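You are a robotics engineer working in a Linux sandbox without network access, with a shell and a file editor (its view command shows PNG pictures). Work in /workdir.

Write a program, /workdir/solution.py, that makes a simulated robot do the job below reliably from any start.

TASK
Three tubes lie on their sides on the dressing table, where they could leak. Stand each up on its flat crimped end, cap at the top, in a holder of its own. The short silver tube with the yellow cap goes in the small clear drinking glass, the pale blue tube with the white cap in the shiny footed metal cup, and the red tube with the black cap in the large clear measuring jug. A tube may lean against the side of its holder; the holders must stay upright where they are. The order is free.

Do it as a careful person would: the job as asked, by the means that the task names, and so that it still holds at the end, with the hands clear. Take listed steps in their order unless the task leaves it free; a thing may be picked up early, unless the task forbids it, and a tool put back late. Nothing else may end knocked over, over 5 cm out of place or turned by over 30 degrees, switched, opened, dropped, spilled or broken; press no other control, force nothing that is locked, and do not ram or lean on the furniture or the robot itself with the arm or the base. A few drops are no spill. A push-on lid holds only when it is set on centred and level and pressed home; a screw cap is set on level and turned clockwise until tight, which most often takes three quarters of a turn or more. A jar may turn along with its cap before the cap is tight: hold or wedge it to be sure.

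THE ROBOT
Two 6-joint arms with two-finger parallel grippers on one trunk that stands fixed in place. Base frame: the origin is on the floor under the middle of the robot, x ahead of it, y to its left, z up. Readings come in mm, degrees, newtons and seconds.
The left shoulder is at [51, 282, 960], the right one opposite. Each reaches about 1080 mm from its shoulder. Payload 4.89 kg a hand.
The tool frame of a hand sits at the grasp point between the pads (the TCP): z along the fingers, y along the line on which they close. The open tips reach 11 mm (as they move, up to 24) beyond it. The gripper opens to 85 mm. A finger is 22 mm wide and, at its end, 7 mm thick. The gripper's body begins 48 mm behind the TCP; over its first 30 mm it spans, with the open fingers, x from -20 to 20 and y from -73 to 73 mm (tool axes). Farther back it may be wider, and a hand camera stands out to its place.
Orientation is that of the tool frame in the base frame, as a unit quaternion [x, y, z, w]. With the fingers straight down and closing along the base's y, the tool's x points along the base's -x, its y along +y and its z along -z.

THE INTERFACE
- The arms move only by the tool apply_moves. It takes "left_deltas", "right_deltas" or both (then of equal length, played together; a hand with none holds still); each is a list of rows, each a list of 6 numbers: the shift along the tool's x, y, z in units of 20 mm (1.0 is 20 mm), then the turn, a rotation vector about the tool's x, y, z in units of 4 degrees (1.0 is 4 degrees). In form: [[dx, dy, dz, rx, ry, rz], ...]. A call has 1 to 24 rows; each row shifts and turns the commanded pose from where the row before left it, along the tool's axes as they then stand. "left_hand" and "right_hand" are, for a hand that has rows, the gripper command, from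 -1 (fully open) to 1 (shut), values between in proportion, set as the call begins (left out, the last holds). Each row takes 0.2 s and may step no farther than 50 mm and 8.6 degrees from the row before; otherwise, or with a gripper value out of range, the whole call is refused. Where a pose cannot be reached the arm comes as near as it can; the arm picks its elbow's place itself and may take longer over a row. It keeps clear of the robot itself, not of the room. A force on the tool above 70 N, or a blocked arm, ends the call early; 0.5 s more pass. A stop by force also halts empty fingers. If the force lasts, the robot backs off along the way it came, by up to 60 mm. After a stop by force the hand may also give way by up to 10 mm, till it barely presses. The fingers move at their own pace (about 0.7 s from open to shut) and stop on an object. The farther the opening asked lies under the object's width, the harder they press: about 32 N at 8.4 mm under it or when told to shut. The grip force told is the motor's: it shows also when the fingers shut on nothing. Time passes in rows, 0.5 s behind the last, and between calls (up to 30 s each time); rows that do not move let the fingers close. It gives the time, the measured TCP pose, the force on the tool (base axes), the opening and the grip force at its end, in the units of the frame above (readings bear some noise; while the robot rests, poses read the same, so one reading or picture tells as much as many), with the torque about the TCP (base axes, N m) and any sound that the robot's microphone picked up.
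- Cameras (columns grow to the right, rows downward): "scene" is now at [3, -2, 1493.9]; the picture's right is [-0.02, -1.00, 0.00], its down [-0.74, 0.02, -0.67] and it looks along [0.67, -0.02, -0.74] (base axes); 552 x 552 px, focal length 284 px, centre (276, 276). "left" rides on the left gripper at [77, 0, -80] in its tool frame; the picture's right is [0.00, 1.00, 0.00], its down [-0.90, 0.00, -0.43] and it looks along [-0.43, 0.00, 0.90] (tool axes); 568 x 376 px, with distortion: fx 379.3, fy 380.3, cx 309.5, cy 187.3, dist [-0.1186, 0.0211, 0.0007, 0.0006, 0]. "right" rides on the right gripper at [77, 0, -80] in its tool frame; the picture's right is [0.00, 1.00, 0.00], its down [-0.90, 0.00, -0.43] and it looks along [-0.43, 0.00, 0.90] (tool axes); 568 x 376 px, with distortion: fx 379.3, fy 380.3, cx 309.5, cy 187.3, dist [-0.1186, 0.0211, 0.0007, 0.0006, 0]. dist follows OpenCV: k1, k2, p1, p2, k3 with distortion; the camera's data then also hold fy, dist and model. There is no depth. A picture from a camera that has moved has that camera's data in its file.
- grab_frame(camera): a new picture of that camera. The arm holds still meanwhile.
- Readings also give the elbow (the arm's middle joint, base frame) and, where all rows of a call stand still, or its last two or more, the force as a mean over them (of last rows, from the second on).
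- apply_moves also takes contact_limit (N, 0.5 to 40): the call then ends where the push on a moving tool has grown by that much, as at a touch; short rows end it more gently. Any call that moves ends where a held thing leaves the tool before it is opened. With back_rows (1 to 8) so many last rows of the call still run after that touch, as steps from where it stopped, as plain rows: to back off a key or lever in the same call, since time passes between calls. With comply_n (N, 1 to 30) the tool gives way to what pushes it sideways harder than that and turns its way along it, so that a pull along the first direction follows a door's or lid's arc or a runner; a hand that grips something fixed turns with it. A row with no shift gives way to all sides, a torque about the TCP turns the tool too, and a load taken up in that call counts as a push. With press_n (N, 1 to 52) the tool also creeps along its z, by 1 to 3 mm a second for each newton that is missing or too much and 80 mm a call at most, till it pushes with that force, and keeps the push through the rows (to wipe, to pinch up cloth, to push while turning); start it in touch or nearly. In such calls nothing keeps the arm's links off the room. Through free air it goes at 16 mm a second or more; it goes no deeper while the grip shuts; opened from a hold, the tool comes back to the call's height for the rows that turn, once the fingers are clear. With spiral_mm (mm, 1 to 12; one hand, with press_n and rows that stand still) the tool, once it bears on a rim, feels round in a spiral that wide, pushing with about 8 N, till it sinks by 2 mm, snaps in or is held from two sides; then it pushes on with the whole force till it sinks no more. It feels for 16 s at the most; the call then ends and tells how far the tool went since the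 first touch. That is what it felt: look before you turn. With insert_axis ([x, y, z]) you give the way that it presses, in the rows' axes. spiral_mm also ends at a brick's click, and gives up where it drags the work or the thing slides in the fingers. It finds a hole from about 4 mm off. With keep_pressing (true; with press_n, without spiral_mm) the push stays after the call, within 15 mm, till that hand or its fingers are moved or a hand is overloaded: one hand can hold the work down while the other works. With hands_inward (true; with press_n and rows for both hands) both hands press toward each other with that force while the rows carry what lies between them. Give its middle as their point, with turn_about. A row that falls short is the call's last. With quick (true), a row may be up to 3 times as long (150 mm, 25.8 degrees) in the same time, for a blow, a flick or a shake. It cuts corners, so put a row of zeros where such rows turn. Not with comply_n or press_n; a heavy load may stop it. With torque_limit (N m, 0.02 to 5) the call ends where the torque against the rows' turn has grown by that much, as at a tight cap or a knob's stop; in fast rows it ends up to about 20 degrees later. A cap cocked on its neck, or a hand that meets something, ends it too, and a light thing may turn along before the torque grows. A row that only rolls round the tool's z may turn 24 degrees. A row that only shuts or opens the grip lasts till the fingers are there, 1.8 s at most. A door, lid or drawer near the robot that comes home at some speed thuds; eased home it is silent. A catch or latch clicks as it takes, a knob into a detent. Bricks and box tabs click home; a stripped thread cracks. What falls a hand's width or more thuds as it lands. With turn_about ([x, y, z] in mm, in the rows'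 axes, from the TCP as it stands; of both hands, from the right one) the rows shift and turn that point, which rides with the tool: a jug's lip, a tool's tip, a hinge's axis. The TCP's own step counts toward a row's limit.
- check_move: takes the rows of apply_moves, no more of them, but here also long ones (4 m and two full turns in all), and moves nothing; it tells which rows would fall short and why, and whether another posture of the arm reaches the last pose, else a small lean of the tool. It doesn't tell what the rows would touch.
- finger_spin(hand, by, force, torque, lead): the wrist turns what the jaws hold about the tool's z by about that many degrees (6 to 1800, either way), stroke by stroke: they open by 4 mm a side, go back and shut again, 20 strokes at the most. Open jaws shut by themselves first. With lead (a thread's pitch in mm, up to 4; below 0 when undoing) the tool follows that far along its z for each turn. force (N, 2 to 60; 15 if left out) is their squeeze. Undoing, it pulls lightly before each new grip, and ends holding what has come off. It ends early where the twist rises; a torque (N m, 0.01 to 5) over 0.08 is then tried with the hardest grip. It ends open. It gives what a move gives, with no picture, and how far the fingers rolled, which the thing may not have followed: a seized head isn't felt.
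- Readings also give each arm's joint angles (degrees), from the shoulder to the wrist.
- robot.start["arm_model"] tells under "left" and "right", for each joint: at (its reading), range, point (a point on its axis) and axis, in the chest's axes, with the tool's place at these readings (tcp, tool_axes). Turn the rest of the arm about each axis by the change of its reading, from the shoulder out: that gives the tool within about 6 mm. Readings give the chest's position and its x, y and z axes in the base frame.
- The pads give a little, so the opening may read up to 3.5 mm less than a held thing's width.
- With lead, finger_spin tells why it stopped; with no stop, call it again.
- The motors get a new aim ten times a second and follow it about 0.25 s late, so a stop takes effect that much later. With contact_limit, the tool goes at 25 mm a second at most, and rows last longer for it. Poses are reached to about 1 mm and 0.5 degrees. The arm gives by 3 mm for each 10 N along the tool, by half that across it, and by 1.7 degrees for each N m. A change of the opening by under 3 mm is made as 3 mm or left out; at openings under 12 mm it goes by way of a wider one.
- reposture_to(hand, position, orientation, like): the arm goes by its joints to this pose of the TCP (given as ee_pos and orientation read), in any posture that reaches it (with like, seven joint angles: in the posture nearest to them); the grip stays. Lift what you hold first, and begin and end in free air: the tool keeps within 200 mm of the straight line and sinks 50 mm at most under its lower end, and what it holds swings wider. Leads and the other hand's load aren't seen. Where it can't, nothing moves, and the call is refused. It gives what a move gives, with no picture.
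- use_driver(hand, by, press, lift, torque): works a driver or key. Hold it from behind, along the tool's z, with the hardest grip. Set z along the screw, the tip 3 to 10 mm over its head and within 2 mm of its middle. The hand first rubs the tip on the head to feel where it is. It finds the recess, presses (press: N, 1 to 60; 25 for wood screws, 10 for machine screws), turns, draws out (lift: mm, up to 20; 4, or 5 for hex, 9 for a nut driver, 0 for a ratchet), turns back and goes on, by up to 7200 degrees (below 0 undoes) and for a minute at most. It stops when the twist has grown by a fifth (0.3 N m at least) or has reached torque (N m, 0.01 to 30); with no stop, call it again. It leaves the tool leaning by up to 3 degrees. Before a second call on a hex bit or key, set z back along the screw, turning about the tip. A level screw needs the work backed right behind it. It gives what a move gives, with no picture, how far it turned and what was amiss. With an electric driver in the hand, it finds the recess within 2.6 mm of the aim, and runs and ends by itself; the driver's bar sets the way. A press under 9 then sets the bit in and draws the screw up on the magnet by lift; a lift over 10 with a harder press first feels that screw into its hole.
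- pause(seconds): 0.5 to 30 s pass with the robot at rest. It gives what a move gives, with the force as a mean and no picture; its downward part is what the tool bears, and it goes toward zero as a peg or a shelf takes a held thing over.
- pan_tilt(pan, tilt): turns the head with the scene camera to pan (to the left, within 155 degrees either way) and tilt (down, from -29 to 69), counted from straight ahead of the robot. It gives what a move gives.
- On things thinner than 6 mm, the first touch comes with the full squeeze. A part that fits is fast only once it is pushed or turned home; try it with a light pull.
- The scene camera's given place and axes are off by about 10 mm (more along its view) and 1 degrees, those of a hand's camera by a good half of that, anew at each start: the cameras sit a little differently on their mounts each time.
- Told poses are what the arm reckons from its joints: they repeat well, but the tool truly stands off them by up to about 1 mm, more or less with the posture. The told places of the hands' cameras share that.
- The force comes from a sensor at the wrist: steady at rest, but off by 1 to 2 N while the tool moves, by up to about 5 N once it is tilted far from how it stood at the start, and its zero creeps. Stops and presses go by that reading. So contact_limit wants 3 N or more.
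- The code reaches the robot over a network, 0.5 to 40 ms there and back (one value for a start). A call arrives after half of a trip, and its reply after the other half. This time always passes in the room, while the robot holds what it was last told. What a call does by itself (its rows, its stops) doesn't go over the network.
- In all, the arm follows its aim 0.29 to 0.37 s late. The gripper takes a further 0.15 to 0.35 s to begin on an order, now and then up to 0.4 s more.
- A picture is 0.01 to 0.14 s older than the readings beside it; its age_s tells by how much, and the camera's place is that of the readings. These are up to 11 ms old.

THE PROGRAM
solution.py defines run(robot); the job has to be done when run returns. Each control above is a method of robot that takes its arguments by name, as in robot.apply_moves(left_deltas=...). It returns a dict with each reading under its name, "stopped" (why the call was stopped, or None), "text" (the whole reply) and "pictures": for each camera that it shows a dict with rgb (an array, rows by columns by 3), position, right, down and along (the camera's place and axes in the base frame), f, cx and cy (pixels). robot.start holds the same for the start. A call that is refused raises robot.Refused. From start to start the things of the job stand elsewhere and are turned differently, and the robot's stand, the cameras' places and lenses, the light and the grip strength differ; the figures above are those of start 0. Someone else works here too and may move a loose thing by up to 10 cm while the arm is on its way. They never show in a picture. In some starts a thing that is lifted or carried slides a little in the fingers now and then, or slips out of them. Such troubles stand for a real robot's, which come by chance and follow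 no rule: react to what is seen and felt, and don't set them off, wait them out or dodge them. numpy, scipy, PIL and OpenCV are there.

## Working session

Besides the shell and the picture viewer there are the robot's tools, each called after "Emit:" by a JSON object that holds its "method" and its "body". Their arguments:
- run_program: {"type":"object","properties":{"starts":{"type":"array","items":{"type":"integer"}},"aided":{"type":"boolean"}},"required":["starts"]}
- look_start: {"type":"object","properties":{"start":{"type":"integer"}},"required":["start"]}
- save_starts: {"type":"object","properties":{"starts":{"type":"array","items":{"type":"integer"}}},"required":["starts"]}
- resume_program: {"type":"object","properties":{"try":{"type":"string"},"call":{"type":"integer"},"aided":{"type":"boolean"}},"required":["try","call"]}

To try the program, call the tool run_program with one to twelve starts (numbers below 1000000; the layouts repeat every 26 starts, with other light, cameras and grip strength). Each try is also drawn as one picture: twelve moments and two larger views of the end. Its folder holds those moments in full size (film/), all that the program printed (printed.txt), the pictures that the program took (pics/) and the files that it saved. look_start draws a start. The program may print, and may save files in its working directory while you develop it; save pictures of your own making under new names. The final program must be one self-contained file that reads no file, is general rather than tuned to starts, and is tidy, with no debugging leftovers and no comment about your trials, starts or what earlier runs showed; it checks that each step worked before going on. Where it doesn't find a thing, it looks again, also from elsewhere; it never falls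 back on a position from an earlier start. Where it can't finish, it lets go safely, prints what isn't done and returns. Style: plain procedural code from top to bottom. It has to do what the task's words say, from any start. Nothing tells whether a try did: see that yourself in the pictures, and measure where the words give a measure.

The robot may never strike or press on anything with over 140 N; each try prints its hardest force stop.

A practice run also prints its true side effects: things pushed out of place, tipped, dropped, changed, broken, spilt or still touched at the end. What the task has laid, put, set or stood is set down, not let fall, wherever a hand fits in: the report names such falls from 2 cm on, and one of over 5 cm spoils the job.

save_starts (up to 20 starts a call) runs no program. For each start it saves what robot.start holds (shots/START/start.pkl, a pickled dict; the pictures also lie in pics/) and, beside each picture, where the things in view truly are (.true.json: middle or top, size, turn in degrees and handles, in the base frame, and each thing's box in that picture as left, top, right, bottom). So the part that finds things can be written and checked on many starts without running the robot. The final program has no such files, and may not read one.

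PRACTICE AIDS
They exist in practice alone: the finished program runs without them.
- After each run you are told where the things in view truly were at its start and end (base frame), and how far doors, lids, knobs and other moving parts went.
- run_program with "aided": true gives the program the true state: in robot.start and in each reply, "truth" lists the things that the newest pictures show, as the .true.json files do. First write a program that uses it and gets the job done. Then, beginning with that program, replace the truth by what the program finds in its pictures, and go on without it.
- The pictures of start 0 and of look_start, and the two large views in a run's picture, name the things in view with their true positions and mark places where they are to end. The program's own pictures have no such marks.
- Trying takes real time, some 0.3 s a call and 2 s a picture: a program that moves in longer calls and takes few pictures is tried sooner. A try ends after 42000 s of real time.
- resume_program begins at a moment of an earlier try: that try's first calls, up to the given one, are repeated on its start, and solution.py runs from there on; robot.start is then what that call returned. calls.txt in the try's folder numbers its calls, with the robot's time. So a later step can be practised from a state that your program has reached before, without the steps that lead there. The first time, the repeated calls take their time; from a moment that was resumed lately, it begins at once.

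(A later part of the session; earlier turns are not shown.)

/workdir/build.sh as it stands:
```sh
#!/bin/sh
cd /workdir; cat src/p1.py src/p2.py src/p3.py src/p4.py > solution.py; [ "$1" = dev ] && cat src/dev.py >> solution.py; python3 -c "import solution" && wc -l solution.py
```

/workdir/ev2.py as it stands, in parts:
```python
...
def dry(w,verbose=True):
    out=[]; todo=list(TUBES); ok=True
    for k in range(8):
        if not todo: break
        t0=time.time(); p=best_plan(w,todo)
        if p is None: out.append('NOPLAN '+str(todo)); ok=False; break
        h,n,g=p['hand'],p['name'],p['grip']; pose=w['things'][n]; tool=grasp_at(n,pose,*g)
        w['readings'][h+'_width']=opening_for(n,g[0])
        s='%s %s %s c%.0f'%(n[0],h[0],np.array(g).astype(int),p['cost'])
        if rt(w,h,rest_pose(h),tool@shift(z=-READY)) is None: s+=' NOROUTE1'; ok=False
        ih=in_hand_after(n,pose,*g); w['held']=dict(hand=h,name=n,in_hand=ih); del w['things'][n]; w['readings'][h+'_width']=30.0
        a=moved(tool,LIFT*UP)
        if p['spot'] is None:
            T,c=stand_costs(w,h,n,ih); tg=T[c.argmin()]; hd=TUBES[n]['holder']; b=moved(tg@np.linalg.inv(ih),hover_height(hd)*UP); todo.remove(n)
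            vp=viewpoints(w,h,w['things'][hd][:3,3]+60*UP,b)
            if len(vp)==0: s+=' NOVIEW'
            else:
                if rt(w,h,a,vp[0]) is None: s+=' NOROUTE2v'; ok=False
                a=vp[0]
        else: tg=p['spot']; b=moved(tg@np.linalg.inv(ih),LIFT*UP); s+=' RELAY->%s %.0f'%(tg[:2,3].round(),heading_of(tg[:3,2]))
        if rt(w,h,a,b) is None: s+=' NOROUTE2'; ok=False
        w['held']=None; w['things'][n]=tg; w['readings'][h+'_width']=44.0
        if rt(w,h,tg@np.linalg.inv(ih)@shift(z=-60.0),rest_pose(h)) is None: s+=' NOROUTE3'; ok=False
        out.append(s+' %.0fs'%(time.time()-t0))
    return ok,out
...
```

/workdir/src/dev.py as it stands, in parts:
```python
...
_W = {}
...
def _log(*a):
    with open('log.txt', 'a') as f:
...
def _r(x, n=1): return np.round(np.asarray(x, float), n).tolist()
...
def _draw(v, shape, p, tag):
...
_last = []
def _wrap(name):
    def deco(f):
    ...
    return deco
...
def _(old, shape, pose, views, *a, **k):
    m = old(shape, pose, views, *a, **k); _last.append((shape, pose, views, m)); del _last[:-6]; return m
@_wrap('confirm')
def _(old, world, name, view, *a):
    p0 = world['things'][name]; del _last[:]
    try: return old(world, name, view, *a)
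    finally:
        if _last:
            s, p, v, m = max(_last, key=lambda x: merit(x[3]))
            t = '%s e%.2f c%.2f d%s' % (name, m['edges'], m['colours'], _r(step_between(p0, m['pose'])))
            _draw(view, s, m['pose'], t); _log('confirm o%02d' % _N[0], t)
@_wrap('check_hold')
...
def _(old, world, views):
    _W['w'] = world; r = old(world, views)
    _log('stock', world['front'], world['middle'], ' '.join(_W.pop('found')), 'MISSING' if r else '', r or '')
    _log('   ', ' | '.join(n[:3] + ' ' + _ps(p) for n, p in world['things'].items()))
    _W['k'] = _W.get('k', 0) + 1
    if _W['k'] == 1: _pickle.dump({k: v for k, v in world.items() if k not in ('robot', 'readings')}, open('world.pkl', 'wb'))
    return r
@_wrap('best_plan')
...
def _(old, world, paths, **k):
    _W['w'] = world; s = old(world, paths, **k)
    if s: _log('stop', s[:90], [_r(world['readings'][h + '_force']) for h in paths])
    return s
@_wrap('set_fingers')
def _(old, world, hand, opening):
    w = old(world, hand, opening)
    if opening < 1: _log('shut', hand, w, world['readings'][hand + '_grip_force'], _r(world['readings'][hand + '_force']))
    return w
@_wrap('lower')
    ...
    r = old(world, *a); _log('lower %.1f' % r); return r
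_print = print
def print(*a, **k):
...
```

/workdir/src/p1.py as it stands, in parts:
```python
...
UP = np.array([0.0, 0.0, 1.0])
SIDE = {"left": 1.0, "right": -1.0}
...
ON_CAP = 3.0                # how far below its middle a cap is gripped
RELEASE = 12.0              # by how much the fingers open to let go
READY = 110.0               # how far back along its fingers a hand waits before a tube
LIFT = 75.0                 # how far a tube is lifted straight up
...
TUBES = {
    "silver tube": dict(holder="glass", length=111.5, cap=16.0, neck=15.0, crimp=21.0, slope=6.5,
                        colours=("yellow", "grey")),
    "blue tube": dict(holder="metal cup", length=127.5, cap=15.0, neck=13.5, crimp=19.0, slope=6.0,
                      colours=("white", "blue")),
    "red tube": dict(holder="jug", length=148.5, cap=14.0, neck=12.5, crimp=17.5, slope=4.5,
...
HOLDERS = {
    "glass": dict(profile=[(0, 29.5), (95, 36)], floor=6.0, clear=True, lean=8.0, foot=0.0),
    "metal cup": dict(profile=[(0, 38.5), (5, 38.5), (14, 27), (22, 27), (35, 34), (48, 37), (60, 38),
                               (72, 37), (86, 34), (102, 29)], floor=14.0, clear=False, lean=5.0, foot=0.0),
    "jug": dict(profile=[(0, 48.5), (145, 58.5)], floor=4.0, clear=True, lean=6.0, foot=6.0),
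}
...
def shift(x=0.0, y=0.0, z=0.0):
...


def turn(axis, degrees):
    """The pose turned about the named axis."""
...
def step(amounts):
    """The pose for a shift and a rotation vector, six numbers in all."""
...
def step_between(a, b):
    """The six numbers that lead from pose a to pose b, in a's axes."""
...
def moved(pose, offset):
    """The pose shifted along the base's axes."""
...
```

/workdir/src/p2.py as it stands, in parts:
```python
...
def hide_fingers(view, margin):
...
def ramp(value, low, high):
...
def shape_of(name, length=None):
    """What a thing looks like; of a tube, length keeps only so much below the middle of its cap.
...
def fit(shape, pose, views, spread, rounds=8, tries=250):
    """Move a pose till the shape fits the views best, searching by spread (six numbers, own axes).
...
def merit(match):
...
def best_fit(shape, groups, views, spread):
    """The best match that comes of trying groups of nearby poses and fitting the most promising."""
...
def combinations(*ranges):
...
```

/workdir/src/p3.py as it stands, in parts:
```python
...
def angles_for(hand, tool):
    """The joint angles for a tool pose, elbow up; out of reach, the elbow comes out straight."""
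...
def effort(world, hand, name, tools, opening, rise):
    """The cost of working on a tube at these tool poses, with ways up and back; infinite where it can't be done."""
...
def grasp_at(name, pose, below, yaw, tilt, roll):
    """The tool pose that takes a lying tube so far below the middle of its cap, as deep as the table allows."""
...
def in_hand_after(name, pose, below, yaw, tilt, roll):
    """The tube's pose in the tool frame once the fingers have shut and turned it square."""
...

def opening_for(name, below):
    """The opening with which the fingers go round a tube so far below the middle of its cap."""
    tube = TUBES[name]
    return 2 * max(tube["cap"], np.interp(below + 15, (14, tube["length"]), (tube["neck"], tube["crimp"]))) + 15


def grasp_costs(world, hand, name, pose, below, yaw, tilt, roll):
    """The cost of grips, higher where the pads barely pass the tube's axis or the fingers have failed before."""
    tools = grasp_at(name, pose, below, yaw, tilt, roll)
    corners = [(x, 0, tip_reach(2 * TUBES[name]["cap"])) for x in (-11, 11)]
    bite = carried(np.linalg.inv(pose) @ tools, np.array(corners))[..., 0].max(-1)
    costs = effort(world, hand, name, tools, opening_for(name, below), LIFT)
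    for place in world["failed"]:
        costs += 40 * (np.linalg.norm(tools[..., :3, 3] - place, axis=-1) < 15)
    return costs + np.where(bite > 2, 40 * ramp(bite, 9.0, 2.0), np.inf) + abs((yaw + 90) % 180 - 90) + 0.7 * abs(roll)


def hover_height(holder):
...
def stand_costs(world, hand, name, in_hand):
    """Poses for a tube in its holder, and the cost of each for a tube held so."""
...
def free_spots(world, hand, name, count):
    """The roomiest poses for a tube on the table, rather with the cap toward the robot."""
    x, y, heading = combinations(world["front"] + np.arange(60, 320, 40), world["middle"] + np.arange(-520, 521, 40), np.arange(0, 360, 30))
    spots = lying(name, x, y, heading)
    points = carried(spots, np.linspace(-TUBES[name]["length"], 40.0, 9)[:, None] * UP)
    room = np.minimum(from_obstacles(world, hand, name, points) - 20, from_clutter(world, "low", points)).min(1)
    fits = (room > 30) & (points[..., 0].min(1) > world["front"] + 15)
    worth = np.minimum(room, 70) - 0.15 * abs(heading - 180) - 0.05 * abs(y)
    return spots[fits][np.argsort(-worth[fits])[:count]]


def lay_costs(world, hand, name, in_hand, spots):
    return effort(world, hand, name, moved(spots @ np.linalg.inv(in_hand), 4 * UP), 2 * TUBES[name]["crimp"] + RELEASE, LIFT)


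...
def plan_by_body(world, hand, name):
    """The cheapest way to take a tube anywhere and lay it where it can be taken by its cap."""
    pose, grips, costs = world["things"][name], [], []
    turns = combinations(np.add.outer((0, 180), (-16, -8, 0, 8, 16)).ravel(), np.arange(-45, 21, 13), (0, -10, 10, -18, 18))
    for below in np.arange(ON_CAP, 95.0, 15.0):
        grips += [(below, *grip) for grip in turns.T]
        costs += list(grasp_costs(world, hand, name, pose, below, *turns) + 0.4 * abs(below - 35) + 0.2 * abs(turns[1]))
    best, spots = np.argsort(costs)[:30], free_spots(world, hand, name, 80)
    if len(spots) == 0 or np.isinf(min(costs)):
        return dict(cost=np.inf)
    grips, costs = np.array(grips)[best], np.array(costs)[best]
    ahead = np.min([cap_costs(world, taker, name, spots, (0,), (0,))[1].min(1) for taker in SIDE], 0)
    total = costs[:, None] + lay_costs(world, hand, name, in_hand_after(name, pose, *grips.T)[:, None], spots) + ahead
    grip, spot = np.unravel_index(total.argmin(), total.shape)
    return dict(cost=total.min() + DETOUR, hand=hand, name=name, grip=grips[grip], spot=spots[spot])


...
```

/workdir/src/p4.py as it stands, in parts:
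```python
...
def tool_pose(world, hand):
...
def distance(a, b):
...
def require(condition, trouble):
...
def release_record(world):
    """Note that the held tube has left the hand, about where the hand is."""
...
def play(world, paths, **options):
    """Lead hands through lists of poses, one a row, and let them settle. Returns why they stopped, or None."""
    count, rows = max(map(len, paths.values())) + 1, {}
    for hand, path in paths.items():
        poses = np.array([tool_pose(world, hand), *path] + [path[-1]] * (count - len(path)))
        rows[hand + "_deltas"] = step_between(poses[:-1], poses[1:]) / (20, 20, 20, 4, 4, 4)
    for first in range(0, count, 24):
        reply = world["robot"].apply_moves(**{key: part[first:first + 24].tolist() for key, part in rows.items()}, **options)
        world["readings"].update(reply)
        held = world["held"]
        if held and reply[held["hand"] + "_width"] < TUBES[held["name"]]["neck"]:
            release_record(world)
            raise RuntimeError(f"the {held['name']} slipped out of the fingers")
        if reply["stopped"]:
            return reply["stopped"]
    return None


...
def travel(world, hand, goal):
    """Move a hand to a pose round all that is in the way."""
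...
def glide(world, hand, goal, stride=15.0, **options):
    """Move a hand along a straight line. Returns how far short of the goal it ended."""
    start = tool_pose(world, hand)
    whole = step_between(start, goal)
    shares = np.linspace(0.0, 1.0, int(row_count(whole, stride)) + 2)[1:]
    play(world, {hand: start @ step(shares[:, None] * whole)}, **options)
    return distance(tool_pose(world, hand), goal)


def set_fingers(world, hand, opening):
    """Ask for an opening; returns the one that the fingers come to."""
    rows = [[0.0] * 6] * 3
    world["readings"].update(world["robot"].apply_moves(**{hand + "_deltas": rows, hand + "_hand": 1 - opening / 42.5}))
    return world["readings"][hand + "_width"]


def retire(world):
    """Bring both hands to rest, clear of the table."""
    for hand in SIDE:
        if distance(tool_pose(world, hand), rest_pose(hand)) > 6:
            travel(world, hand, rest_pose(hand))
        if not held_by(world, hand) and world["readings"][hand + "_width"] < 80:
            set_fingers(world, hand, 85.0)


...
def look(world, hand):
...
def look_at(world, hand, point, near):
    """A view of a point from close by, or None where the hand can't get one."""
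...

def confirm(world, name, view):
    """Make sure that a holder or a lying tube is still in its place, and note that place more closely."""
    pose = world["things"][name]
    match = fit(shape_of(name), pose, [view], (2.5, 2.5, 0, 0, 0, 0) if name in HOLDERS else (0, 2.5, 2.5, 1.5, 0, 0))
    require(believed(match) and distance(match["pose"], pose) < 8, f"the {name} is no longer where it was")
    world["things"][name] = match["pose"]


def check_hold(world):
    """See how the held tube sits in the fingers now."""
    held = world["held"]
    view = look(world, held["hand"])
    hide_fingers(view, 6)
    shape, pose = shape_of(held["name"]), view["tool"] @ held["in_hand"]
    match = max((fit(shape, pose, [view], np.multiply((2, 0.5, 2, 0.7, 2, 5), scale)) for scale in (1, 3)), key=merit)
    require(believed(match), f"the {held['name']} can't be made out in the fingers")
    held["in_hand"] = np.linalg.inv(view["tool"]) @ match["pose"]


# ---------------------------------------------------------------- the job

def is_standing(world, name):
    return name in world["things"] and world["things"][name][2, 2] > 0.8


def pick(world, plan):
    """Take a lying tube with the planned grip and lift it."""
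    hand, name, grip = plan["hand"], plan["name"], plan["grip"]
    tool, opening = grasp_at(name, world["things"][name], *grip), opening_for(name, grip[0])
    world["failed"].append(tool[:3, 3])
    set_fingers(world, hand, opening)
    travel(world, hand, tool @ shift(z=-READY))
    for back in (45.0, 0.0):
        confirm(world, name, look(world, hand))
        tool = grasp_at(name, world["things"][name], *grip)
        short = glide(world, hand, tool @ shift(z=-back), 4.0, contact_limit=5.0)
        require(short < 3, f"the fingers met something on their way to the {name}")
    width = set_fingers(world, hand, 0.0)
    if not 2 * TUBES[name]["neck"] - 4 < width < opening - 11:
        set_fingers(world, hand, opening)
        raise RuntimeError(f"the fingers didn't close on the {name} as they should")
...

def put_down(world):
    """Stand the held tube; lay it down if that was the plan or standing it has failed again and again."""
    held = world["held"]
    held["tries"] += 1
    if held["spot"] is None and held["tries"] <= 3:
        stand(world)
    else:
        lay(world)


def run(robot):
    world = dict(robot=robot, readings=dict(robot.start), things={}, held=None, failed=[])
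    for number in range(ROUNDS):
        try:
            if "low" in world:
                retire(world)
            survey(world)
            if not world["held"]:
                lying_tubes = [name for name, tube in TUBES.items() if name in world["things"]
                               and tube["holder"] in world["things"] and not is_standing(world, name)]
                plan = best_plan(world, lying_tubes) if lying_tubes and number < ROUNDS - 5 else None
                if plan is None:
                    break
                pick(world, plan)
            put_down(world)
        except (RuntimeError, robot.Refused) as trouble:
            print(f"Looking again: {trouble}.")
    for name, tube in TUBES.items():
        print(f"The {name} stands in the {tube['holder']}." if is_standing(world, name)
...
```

```bash
cd /workdir; python3 - <<'E'
p='/workdir/src/'
s=open(p+'p3.py').read()
s=s.replace("np.where(bite > 2, 40 * ramp(bite, 9.0, 2.0), np.inf)","np.where(bite > 2, 50 * ramp(bite, 12.0, 2.0), np.inf)")
s=s.replace("worth = np.minimum(room, 70) - 0.15 * abs(heading - 180) - 0.05 * abs(y)","worth = np.minimum(room, 70) + 0.3 * np.minimum(x - world[\"front\"], 140) - 0.15 * abs(heading - 180) - 0.05 * abs(y)")
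s=s.replace('''def lay_costs(world, hand, name, in_hand, spots):
    return effort(world, hand, name, moved(spots @ np.linalg.inv(in_hand), 4 * UP), 2 * TUBES[name]["crimp"] + RELEASE, LIFT)
''','''def lay_costs(world, hand, name, in_hand, pose, spots):
    """The cost of bringing a tube held so from a pose to each of these spots."""
    carrying = 0.02 * np.linalg.norm(step_between(pose, spots), axis=-1) + 0.1 * np.maximum(world["front"] + 130 - spots[:, 0, 3], 0)
    tools = moved(spots @ np.linalg.inv(in_hand), 4 * UP)
    return carrying + effort(world, hand, name, tools, 2 * TUBES[name]["crimp"] + RELEASE, LIFT)
''')
s=s.replace("in_hand_after(name, pose, *grips.T)[:, None], spots) + ahead","in_hand_after(name, pose, *grips.T)[:, None], pose, spots) + ahead")
s=s.replace('''def opening_for(name, below):
    """The opening with which the fingers go round a tube so far below the middle of its cap."""
    tube = TUBES[name]
    return 2 * max(tube["cap"], np.interp(below + 15, (14, tube["length"]), (tube["neck"], tube["crimp"]))) + 15
''','''def width_at(name, below):
    """How wide a tube is between pads set so far below the middle of its cap."""
    tube = TUBES[name]
    return 2 * (tube["cap"] if below < 22 else np.interp(below + 10, (14, tube["length"]), (tube["neck"], tube["crimp"])))
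''')
s=s.replace("opening_for(name, below), LIFT)","width_at(name, below) + SPREAD, LIFT)")
s=s.replace("for below in np.arange(ON_CAP, 95.0, 15.0):","for below in (ON_CAP, 35.0, 48.0, 62.0, 76.0, 90.0):")
s=s.replace("+ 0.4 * abs(below - 35) + 0.2 * abs(turns[1]))","+ 0.3 * abs(below - 35) + 0.2 * abs(turns[1]))")
open(p+'p3.py','w').write(s)
s=open(p+'p1.py').read()
s=s.replace('''RELEASE = 12.0              # by how much the fingers open to let go
''','''SPREAD, RELEASE = 16.0, 12.0  # how much wider than a tube the fingers open to take it and to let it go
FIRM, GENTLE = 27.0, 15.0   # the least grip in newtons on a cap and on a tube's soft body
''')
open(p+'p1.py','w').write(s)
s=open(p+'p4.py').read()
s=s.replace('''        if held and reply[held["hand"] + "_width"] < TUBES[held["name"]]["neck"]:''','''        if held and reply[held["hand"] + "_grip_force"] < 2:''')
s=s.replace('''    """Move a hand along a straight line. Returns how far short of the goal it ended."""''','''    """Move a hand along a straight line. Returns why it stopped, or None."""''')
s=s.replace('''    play(world, {hand: start @ step(shares[:, None] * whole)}, **options)
    return distance(tool_pose(world, hand), goal)
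''','''    return play(world, {hand: start @ step(shares[:, None] * whole)}, **options)
''')
s=s.replace('''    """Ask for an opening; returns the one that the fingers come to."""
    rows = [[0.0] * 6] * 3
    world["readings"].update(world["robot"].apply_moves(**{hand + "_deltas": rows, hand + "_hand": 1 - opening / 42.5}))
    return world["readings"][hand + "_width"]
''','''    rows = [[0.0] * 6] * 3
    world["readings"].update(world["robot"].apply_moves(**{hand + "_deltas": rows, hand + "_hand": 1 - opening / 42.5}))


def squeeze(world, hand, width, force):
    """Close the fingers in small steps till they press with this force on a thing of this width. Returns whether they do."""
    for opening in width - 2.0 - 3.2 * np.arange(5):
        set_fingers(world, hand, opening)
        if world["readings"][hand + "_grip_force"] > force:
            return abs(world["readings"][hand + "_width"] - width + 2) < 5
    return False
''')
s=s.replace('''    """Bring both hands to rest, clear of the table."""
    for hand in SIDE:
''','''    """Bring both hands to rest, first straight out of any narrow place."""
    if world["way_out"]:
        hand, pose = world["way_out"]
        world["way_out"] = None
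        glide(world, hand, pose, 6.0)
    for hand in SIDE:
''')
a=s.index("def confirm("); b=s.index("def put_down(")
s=s[:a]+'''def confirm(world, name, view):
    """Make sure that a holder or a lying tube is still in its place, and note that place more closely."""
    pose = world["things"][name]
    match = fit(shape_of(name), pose, [view], (2.5, 2.5, 0, 0, 0, 0) if name in HOLDERS else (0, 2.5, 2.5, 1.5, 0, 0))
    there = match["edges"] > 0.45 and (name in HOLDERS or match["colours"] > 0.5) and distance(match["pose"], pose) < 9
    require(there, f"the {name} is no longer where it was")
    world["things"][name] = match["pose"]


def check_hold(world):
    """See whether the held tube has slid or swung in the fingers. Returns whether it could be made out."""
    held = world["held"]
    view = look(world, held["hand"])
    hide_fingers(view, 6)
    shape, pads = shape_of(held["name"]), view["tool"] @ shift(z=15.0)
    in_pads = np.linalg.inv(pads) @ view["tool"] @ held["in_hand"]
    same = fit(shape, pads @ in_pads, [view], (0.7, 0.7, 1, 0.7, 0.4, 4))
    swung, along, across = combinations((-4, 0, 4), np.arange(-16, 17, 4), (-6, -3, 0, 3, 6))
    groups = [pads @ turn("y", angle + swung) @ in_pads @ shift(x=across, z=along) for angle in np.arange(-72.0, 73.0, 12.0)]
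    shifted = best_fit(shape, groups, [view], (2, 0.7, 2, 0.7, 2, 5))
    match = shifted if shifted["edges"] > same["edges"] + 0.12 else same
    if match["edges"] > 0.45:
        held["in_hand"] = np.linalg.inv(view["tool"]) @ match["pose"]
    return match["edges"] > 0.45


# ---------------------------------------------------------------- the job

def is_standing(world, name):
    return name in world["things"] and world["things"][name][2, 2] > 0.8


def pick(world, plan):
    """Take a lying tube with the planned grip and lift it."""
    hand, name, grip = plan["hand"], plan["name"], plan["grip"]
    tool, width = grasp_at(name, world["things"][name], *grip), width_at(name, grip[0])
    world["failed"].append(tool[:3, 3])
    set_fingers(world, hand, width + SPREAD)
    travel(world, hand, tool @ shift(z=-READY))
    world["way_out"] = hand, tool @ shift(z=-READY)
    for back in (45.0, 0.0):
        confirm(world, name, look(world, hand))
        tool = grasp_at(name, world["things"][name], *grip)
        glide(world, hand, tool @ shift(z=-back), 4.0, contact_limit=5.0)
        require(distance(tool_pose(world, hand), tool) < back + 4, f"the fingers met something on their way to the {name}")
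    if not squeeze(world, hand, width, FIRM if grip[0] == ON_CAP else GENTLE):
        set_fingers(world, hand, width + SPREAD)
        raise RuntimeError(f"the fingers didn't close on the {name} as they should")
    world["held"] = dict(hand=hand, name=name, spot=plan["spot"], tries=0,
                         in_hand=in_hand_after(name, world["things"].pop(name), *grip))
    world["way_out"] = hand, moved(tool, LIFT * UP)
    glide(world, hand, moved(tool, LIFT * UP), 8.0)
    world["way_out"] = None
    world["failed"].pop()


def lower(world, tool):
    """Lower the held tube till it touches, which is expected at this tool pose. Returns how far above that it was."""
    hand = world["held"]["hand"]
    world["way_out"] = hand, tool_pose(world, hand)
    if not glide(world, hand, moved(tool, 10 * UP), 3.0, contact_limit=4.0):
        glide(world, hand, moved(tool, -8 * UP), 1.0, contact_limit=3.0)
    return tool_pose(world, hand)[2, 3] - tool[2, 3]


def let_go(world):
    hand = world["held"]["hand"]
    release_record(world)
    set_fingers(world, hand, world["readings"][hand + "_width"] + RELEASE + 2)
    world["way_out"] = hand, tool_pose(world, hand) @ shift(z=-60.0)


def stand(world):
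    """Stand the held tube in its holder."""
    held = world["held"]
    hand, name, holder = held["hand"], held["name"], TUBES[held["name"]]["holder"]
    require(holder in world["things"], f"the {holder} isn't to be seen")
    require(check_hold(world), f"the {name} can't be made out in the fingers")
    targets, costs = stand_costs(world, hand, name, held["in_hand"])
    turning = angles_for(hand, targets @ np.linalg.inv(held["in_hand"])) - angles_for(hand, tool_pose(world, hand))
    choice = (costs + 0.02 * np.linalg.norm(turning, axis=1)).argmin()
    require(np.isfinite(costs[choice]), f"the hand can't get at the {holder}")
    rise = hover_height(holder) * UP

    above = moved(targets[choice] @ np.linalg.inv(held["in_hand"]), rise)
    view = look_at(world, hand, world["things"][holder][:3, 3] + 60 * UP, above)
    if view:
        confirm(world, holder, view)
    travel(world, hand, above)
    require(check_hold(world), f"the {name} can't be made out in the fingers")
    targets, costs = stand_costs(world, hand, name, held["in_hand"])
    require(np.isfinite(costs[choice]), f"the {name} has shifted in the fingers")
    tool = targets[choice] @ np.linalg.inv(held["in_hand"])
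    glide(world, hand, moved(tool, rise))

    require(lower(world, tool) < 20, f"the {name} met something on its way into the {holder}")
    confirm(world, holder, look(world, hand))
    let_go(world)


def lay(world):
    """Lay the held tube on the table, on its planned spot if it has one."""
    held = world["held"]
    hand, name = held["hand"], held["name"]
    check_hold(world)
    spots = held["spot"][None] if held["spot"] is not None and held["tries"] < 2 else free_spots(world, hand, name, 200)
    costs = lay_costs(world, hand, name, held["in_hand"], tool_pose(world, hand) @ held["in_hand"], spots)
    require(np.isfinite(costs).any(), f"there is no room to lay the {name} down")
    tool = spots[costs.argmin()] @ np.linalg.inv(held["in_hand"])
    travel(world, hand, moved(tool, LIFT * UP))
    require(lower(world, tool) < 20, f"the {name} met something on its way down")
    let_go(world)


'''+s[b:]
s=s.replace("things={}, held=None, failed=[])","things={}, held=None, way_out=None, failed=[])")
open(p+'p4.py','w').write(s)
s=open(p+'dev.py').read()
s=s.replace("del _last[:-6]","del _last[:-9]")
s=s.replace('''            s, p, v, m = max(_last, key=lambda x: merit(x[3]))
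            t = '%s e%.2f c%.2f d%s' % (h['name'], m['edges'], m['colours'], _r(step_between(v[0]['tool'] @ p0, m['pose'])))
            _draw(v[0], s, m['pose'], t);''','''            s, p, v, m0 = _last[0]; m = max((x[3] for x in _last[1:]), key=merit)
            t = '%s same %.2f wide %.2f d%s' % (h['name'], m0['edges'], m['edges'], _r(step_between(p0, h['in_hand'])))
            _draw(v[0], s, v[0]['tool'] @ h['in_hand'], t);''')
s=s.replace('''@_wrap('set_fingers')
def _(old, world, hand, opening):
    w = old(world, hand, opening)
    if opening < 1: _log('shut', hand, w, world['readings'][hand + '_grip_force'], _r(world['readings'][hand + '_force']))
    return w''','''@_wrap('squeeze')
def _(old, world, hand, width, force):
    r = old(world, hand, width, force)
    _log('squeeze', hand, _r(width), world['readings'][hand + '_width'], world['readings'][hand + '_grip_force'], r)
    return r''')
s=s.replace('''    _W['w'] = world; s = old(world, paths, **k)
''','''    _W['w'] = world
    try: s = old(world, paths, **k)
    except RuntimeError:
        R = world['readings']; _log('DROP', R['stopped'], [(R[h + '_ee_pos'], R[h + '_width'], R[h + '_grip_force']) for h in paths], R['text'][-200:].replace('\\n', ' ') if 'thud' in R['text'] else ''); raise
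''')
s=s.replace("    if s: _log('stop', s[:90],","    if s and 'as was asked' not in s: _log('STOP', s[:120],")
s=s.replace("_print = print","ROUNDS = 16\n_print = print")
open(p+'dev.py','w').write(s)
s=open('ev2.py').read()
s=s.replace("opening_for(n,g[0])","width_at(n,g[0])+SPREAD")
open('ev2.py','w').write(s)
E
./build.sh dev; python3 ev2.py runs/005_start{1,6} | tr -s ' '
```

```text
1193 solution.py
1 b l [ 3 0 -30 0] c8 1s | s l [ 3 0 -42 0] c27 1s | r l [35 0 20 0] c85 RELAY->[780. 110.] -120 2s | r r [ 3 0 -42 0] c4 0s
6 r r [35 0 -6 0] c73 RELAY->[ 838. -100.] 150 3s | r r [ 3 0 -42 0] c4 1s | s l [ 35 180 -6 0] c99 RELAY->[838. 340.] -150 1s | s l [ 3 0 -42 10] c24 0s | NOPLAN ['blue tube']
```

Emit:
{"method": "run_program", "body": {"starts": [0,1,2,3,4,7]}}

```text
start 0: the program crashed; ended at 60 s after 31 calls; force stops 0; side effects: red tube/cap is still touched; picture: runs/012_start0/film.png
truly, at the start (base frame, mm): foot cream tube middle [793.0, 73.0, 830.0], turned 81.0 degrees; rinse cup top [895.0, -73.0, 826.0], turned -108.0 degrees; hand cream tube middle [905.0, 268.0, 829.0], turned -99.0 degrees; tumbler top [759.0, 362.0, 834.0], turned -9.0 degrees; hair gloss tube middle [744.0, -195.0, 829.0], turned 88.0 degrees; jug top [709.0, -395.0, 824.0], turned 6.0 degrees; measuring jug middle [724.0, -394.0, 892.0], turned 6.0 degrees; toothbrush tumbler middle [759.0, 362.0, 871.0], turned -9.0 degrees; hair gloss cap middle [817.0, -198.0, 834.0], turned 88.0 degrees
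truly, at the end (base frame, mm): foot cream tube middle [793.0, 73.0, 830.0], turned 81.0 degrees; rinse cup top [895.0, -73.0, 826.0], turned -108.0 degrees; hand cream tube middle [905.0, 268.0, 829.0], turned -99.0 degrees; tumbler top [759.0, 362.0, 834.0], turned -9.0 degrees; hair gloss tube middle [744.0, -196.0, 903.0], turned 89.0 degrees; hair gloss cap middle [818.0, -197.0, 910.0], turned 89.0 degrees; sponge middle [940.0, -210.0, 836.0]; rinsing glass middle [895.0, -73.0, 868.0], turned -108.0 degrees; electric toothbrush middle [1000.0, -120.0, 935.0], turned 0.0 degrees; makeup brush middle [930.0, -370.0, 836.0], turned 90.0 degrees; foundation cap middle [1000.0, -305.0, 897.0], turned -70.0 degrees; foundation bottle middle [1000.0, -305.0, 855.0], turned -70.0 degrees; measuring jug middle [724.0, -394.0, 892.0], turned 6.0 degrees; foot cream cap middle [847.0, 65.0, 837.0], turned 81.0 degrees; silver bangle middle [930.0, 45.0, 824.0], turned 0.0 degrees; top right table drawer middle [810.0, -400.0, 692.0], slid to 0.0 (shut 0.0, open 380.0)
truly, parts that move: towel warmer door turns from 0 (shut) to 80 (open) degrees: -0 at the start, -0 to -0 on the way, -0 at the end; top right table drawer slides from 0 (shut) to 380 (open) mm: 0 at the start, 0 to 0 on the way, 0 at the end
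Traceback (most recent call last):
  File "solution.py", line 1151, in _
    try: return old(world, *a)
                ~~~^^^^^^^^^^^
  File "solution.py", line 989, in check_hold
    shifted = best_fit(shape, groups, [view], (2, 0.7, 2, 0.7, 2, 5))
  File "solution.py", line 431, in best_fit
    scores = sum(likeness(shape, poses, outlines_in(shape, poses[len(poses) // 2], views), 1))
                                        ~~~~~~~~~~~^^^^^^^^^^^^^^^^^^^^^^^^^^^^^^^^^^^^^^
  File "solution.py", line 376, in outlines_in
    if sample(view["seen"], project(view, carried(pose, points))[None]).mean() > 0.15:
       ~~~~~~^^^^^^^^^^^^^^^^^^^^^^^^^^^^^^^^^^^^^^^^^^^^^^^^^^^^^^^^^^
  File "solution.py", line 165, in sample
    return cv2.remap(image, pixels, None, cv2.INTER_LINEAR)
           ~~~~~~~~~^^^^^^^^^^^^^^^^^^^^^^^^^^^^^^^^^^^^^^^
cv2.error: OpenCV(4.12.0) /io/opencv/modules/imgproc/src/imgwarp.cpp:1703: error: (-215:Assertion failed) !_map1.empty() in function 'remap'


During handling of the above exception, another exception occurred:

Traceback (most recent call last):
  File "solution.py", line 1108, in run
    put_down(world)
    ~~~~~~~~^^^^^^^
  File "solution.py", line 1091, in put_down
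    lay(world)
    ~~~^^^^^^^
  File "solution.py", line 1074, in lay
    check_hold(world)
    ~~~~~~~~~~^^^^^^^
  File "solution.py", line 1134, in <lambda>
    old = globals()[name]; globals()[name] = lambda *a, **k: f(old, *a, **k)
                                                             ~^^^^^^^^^^^^^^
  File "solution.py", line 1154, in _
    s, p, v, m0 = _last[0]; m = max((x[3] for x in _last[1:]), key=merit)
                                ~~~^^^^^^^^^^^^^^^^^^^^^^^^^^^^^^^^^^^^^^
ValueError: max() iterable argument is empty

start 1: the program ran to its end; ended at 510 s after 257 calls; force stops 0; side effects: none; picture: runs/012_start1/film.png
truly, at the start (base frame, mm): foot cream tube middle [777.0, 206.0, 830.0], turned 22.0 degrees; rinse cup top [828.0, -145.0, 826.0], turned -4.0 degrees; hand cream tube middle [707.0, 361.0, 829.0], turned 44.0 degrees; tumbler top [653.0, 205.0, 834.0], turned 82.0 degrees; hair gloss tube middle [704.0, 91.0, 829.0], turned -169.0 degrees; jug top [714.0, -356.0, 824.0], turned 41.0 degrees; hand cream cap middle [664.0, 406.0, 836.0], turned 44.0 degrees; toothbrush tumbler middle [653.0, 205.0, 871.0], turned 82.0 degrees; measuring jug middle [725.0, -346.0, 892.0], turned 41.0 degrees; foot cream cap middle [755.0, 256.0, 837.0], turned 22.0 degrees; hair gloss cap middle [689.0, 164.0, 835.0], turned -169.0 degrees; rinsing glass middle [828.0, -145.0, 868.0], turned -4.0 degrees
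truly, at the end (base frame, mm): foot cream tube middle [842.0, -143.0, 883.0], turned -95.0 degrees; rinse cup top [828.0, -145.0, 826.0], turned -4.0 degrees; hand cream tube middle [665.0, 211.0, 898.0], turned -62.0 degrees; tumbler top [653.0, 205.0, 834.0], turned 82.0 degrees; hair gloss tube middle [718.0, -331.0, 898.0], turned 165.0 degrees; jug top [714.0, -356.0, 824.0], turned 41.0 degrees; hair gloss cap middle [722.0, -314.0, 970.0], turned 165.0 degrees; hand cream cap middle [673.0, 216.0, 961.0], turned -61.0 degrees; measuring jug middle [725.0, -346.0, 892.0], turned 41.0 degrees
truly, parts that move: towel warmer door turns from 0 (shut) to 80 (open) degrees: -0 at the start, -0 to -0 on the way, -0 at the end; top left table drawer slides from 0 (shut) to 380 (open) mm: 0 at the start, 0 to 0 on the way, 0 at the end; middle left table drawer slides from 0 (shut) to 380 (open) mm: -0 at the start, -0 to -0 on the way, -0 at the end; towel warmer switch turns from -10 (shut) to 10 (open) degrees: -10 at the start, -10 to -10 on the way, -10 at the end; cleaner start button slides from 0 (shut) to 3 (open) mm: -0 at the start, -0 to -0 on the way, -0 at the end; top right table drawer slides from 0 (shut) to 380 (open) mm: 0 at the start, 0 to 0 on the way, 0 at the end
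Looking again: the blue tube slipped out of the fingers.
Looking again: the jug is no longer where it was.

start 2: the program ran to its end; ended at 659 s after 324 calls; force stops 0; side effects: none; picture: runs/012_start2/film.png
truly, at the start (base frame, mm): foot cream tube middle [685.0, 154.0, 830.0], turned 64.0 degrees; rinse cup top [778.0, -172.0, 826.0], turned -105.0 degrees; hand cream tube middle [900.0, 312.0, 829.0], turned 156.0 degrees; tumbler top [763.0, 319.0, 834.0], turned 172.0 degrees; hair gloss tube middle [794.0, -240.0, 829.0], turned -59.0 degrees; jug top [750.0, -542.0, 824.0], turned -178.0 degrees; rinsing glass middle [778.0, -172.0, 868.0], turned -105.0 degrees; foot cream cap middle [636.0, 177.0, 837.0], turned 64.0 degrees; measuring jug middle [735.0, -543.0, 892.0], turned -178.0 degrees; hair gloss cap middle [857.0, -203.0, 835.0], turned -59.0 degrees; toothbrush tumbler middle [763.0, 319.0, 871.0], turned 172.0 degrees; sponge middle [940.0, -260.0, 836.0]; makeup brush middle [930.0, -420.0, 836.0], turned 90.0 degrees
truly, at the end (base frame, mm): foot cream tube middle [787.0, -178.0, 882.0], turned -120.0 degrees; rinse cup top [778.0, -172.0, 826.0], turned -106.0 degrees; hand cream tube middle [765.0, 331.0, 899.0], turned 165.0 degrees; tumbler top [763.0, 319.0, 834.0], turned 172.0 degrees; hair gloss tube middle [771.0, -530.0, 897.0], turned -72.0 degrees; jug top [750.0, -542.0, 824.0], turned -178.0 degrees; hand cream cap middle [767.0, 340.0, 961.0], turned 165.0 degrees
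truly, parts that move: towel warmer door turns from 0 (shut) to 80 (open) degrees: -0 at the start, -0 to -0 on the way, -0 at the end; towel warmer switch turns from -10 (shut) to 10 (open) degrees: -10 at the start, -10 to -10 on the way, -10 at the end; cleaner start button slides from 0 (shut) to 3 (open) mm: -0 at the start, -0 to -0 on the way, -0 at the end; top left table drawer slides from 0 (shut) to 380 (open) mm: 0 at the start, 0 to 0 on the way, 0 at the end; top right table drawer slides from 0 (shut) to 380 (open) mm: 0 at the start, 0 to 0 on the way, 0 at the end; hair dryer switch slides from 0 (shut) to 12 (open) mm: -0 at the start, -0 to -0 on the way, -0 at the end; ultrasonic cleaner lid turns from 0 (shut) to 100 (open) degrees: -0 at the start, -0 to -0 on the way, -0 at the end
Looking again: the red tube is no longer where it was.
Looking again: the jug is no longer where it was.
Looking again: the jug is no longer where it was.

start 3: the program ran to its end; ended at 459 s after 225 calls; force stops 0; side effects: none; picture: runs/012_start3/film.png
truly, at the start (base frame, mm): foot cream tube middle [816.0, 289.0, 830.0], turned -98.0 degrees; rinse cup top [855.0, -35.0, 826.0], turned -35.0 degrees; hand cream tube middle [784.0, 464.0, 829.0], turned -7.0 degrees; tumbler top [907.0, 532.0, 834.0], turned 35.0 degrees; hair gloss tube middle [720.0, -35.0, 829.0], turned 3.0 degrees; jug top [777.0, -295.0, 824.0], turned -31.0 degrees; hand cream cap middle [792.0, 526.0, 836.0], turned -7.0 degrees; foot cream cap middle [762.0, 295.0, 837.0], turned -98.0 degrees; toothbrush tumbler middle [907.0, 532.0, 871.0], turned 35.0 degrees; hair gloss cap middle [723.0, -108.0, 835.0], turned 3.0 degrees
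truly, at the end (base frame, mm): foot cream tube middle [865.0, -32.0, 882.0], turned 113.0 degrees; rinse cup top [855.0, -35.0, 826.0], turned -35.0 degrees; hand cream tube middle [911.0, 544.0, 899.0], turned -16.0 degrees; tumbler top [907.0, 532.0, 834.0], turned 35.0 degrees; hair gloss tube middle [794.0, -283.0, 897.0], turned 124.0 degrees; jug top [777.0, -295.0, 824.0], turned -31.0 degrees
truly, parts that move: towel warmer door turns from 0 (shut) to 80 (open) degrees: -0 at the start, -0 to -0 on the way, -0 at the end; top left table drawer slides from 0 (shut) to 380 (open) mm: 0 at the start, 0 to 0 on the way, 0 at the end; towel warmer switch turns from -10 (shut) to 10 (open) degrees: -10 at the start, -10 to -10 on the way, -10 at the end; cleaner start button slides from 0 (shut) to 3 (open) mm: -0 at the start, -0 to -0 on the way, -0 at the end; top right table drawer slides from 0 (shut) to 380 (open) mm: 0 at the start, 0 to 0 on the way, 0 at the end; middle left table drawer slides from 0 (shut) to 380 (open) mm: -0 at the start, -0 to -0 on the way, -0 at the end
Looking again: the jug is no longer where it was.

start 4: the program ran to its end; ended at 651 s after 326 calls; force stops 0; side effects: none; picture: runs/012_start4/film.png
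truly, at the start (base frame, mm): foot cream tube middle [864.0, 235.0, 830.0], turned -25.0 degrees; rinse cup top [793.0, 21.0, 826.0], turned -19.0 degrees; hand cream tube middle [820.0, 320.0, 829.0], turned 108.0 degrees; tumbler top [983.0, 306.0, 834.0], turned 30.0 degrees; hair gloss tube middle [864.0, -90.0, 829.0], turned 33.0 degrees; jug top [795.0, -440.0, 824.0], turned 97.0 degrees; rinsing glass middle [793.0, 21.0, 868.0], turned -19.0 degrees; hair gloss cap middle [824.0, -28.0, 834.0], turned 33.0 degrees; foot cream cap middle [839.0, 186.0, 837.0], turned -25.0 degrees; hand cream cap middle [880.0, 340.0, 836.0], turned 108.0 degrees
truly, at the end (base frame, mm): foot cream tube middle [790.0, 8.0, 882.0], turned -5.0 degrees; rinse cup top [793.0, 21.0, 826.0], turned -19.0 degrees; hand cream tube middle [993.0, 314.0, 899.0], turned -44.0 degrees; tumbler top [983.0, 306.0, 834.0], turned 30.0 degrees; hair gloss tube middle [803.0, -466.0, 898.0], turned -157.0 degrees; jug top [795.0, -440.0, 824.0], turned 97.0 degrees; light switch middle [461.0, -712.0, 1174.0], turned to 6.0 degrees (shut -6.0, open 6.0)
truly, parts that move: cleaner start button slides from 0 (shut) to 3 (open) mm: -0 at the start, -0 to -0 on the way, -0 at the end; top left table drawer slides from 0 (shut) to 380 (open) mm: 0 at the start, 0 to 0 on the way, 0 at the end; ultrasonic cleaner lid turns from 0 (shut) to 100 (open) degrees: -0 at the start, -0 to -0 on the way, -0 at the end; towel warmer switch turns from -10 (shut) to 10 (open) degrees: -10 at the start, -10 to -10 on the way, -10 at the end; towel warmer door turns from 0 (shut) to 80 (open) degrees: -0 at the start, -0 to -0 on the way, -0 at the end; top right table drawer slides from 0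 (shut) to 380 (open) mm: 0 at the start, 0 to 0 on the way, 0 at the end; light switch turns from -6 (shut) to 6 (open) degrees: 6 at the start, 6 to 6 on the way, 6 at the end
Looking again: the blue tube slipped out of the fingers.
Looking again: the jug is no longer where it was.
Looking again: the jug is no longer where it was.

start 7: the program ran to its end; ended at 968 s after 482 calls; force stops 0; side effects: none; picture: runs/012_start7/film.png
truly, at the start (base frame, mm): foot cream tube middle [929.0, 192.0, 832.0], turned 89.0 degrees; rinse cup top [712.0, 20.0, 826.0], turned 45.0 degrees; hand cream tube middle [896.0, 282.0, 829.0], turned 105.0 degrees; tumbler top [743.0, 564.0, 834.0], turned 25.0 degrees; hair gloss tube middle [885.0, -59.0, 829.0], turned 85.0 degrees; jug top [754.0, -341.0, 824.0], turned -37.0 degrees; rinsing glass middle [712.0, 20.0, 868.0], turned 45.0 degrees; measuring jug middle [766.0, -350.0, 892.0], turned -37.0 degrees; toothbrush tumbler middle [743.0, 564.0, 871.0], turned 25.0 degrees; hand cream cap middle [836.0, 266.0, 836.0], turned 105.0 degrees
truly, at the end (base frame, mm): foot cream tube middle [706.0, 10.0, 882.0], turned -33.0 degrees; rinse cup top [712.0, 20.0, 826.0], turned 45.0 degrees; hand cream tube middle [756.0, 564.0, 899.0], turned -90.0 degrees; tumbler top [743.0, 564.0, 834.0], turned 25.0 degrees; hair gloss tube middle [820.0, -57.0, 829.0], turned -30.0 degrees; jug top [754.0, -341.0, 824.0], turned -37.0 degrees; night light middle [582.0, 829.0, 1218.0], turned -90.0 degrees; hand cream cap middle [765.0, 563.0, 961.0], turned -90.0 degrees
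truly, parts that move: towel warmer door turns from 0 (shut) to 80 (open) degrees: -0 at the start, -0 to -0 on the way, -0 at the end; towel warmer switch turns from -10 (shut) to 10 (open) degrees: -10 at the start, -10 to -10 on the way, -10 at the end; top left table drawer slides from 0 (shut) to 380 (open) mm: 0 at the start, 0 to 0 on the way, 0 at the end; cleaner start button slides from 0 (shut) to 3 (open) mm: -0 at the start, -0 to -0 on the way, -0 at the end; ultrasonic cleaner lid turns from 0 (shut) to 100 (open) degrees: -0 at the start, -0 to -0 on the way, -0 at the end; top right table drawer slides from 0 (shut) to 380 (open) mm: 0 at the start, 0 to 0 on the way, 0 at the end
Looking again: there is no room to lay the red tube down.
Looking again: the jug is no longer where it was.
Looking again: the jug is no longer where it was.
Looking again: the jug is no longer where it was.
Looking again: the jug is no longer where it was.
Looking again: the jug is no longer where it was.
Looking again: the jug is no longer where it was.
Not done: the red tube isn't seen standing in the jug.
```

```bash
cd /workdir; cat > lg.sh <<'E'
#!/bin/sh
# short log of a run folder
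for d in "$@"; do echo "== $d"; grep -v '^ *[0-9.]*     ' $d/log.txt | grep -v ' stock .*[0-9]  $' | grep -v 'PRINT The' | sed 's/ tube//g; s/confirm/cf/; s/\.0\([],]\)/\1/g; s/, /,/g; s/-0\([],]\)/0\1/g; s/^ *\([0-9]*\)\.[0-9]/\1/' | cut -c1-210; done
E
chmod +x lg.sh; ls runs | tail -6
```

```text
012_start0
012_start1
012_start2
012_start3
012_start4
012_start7
```

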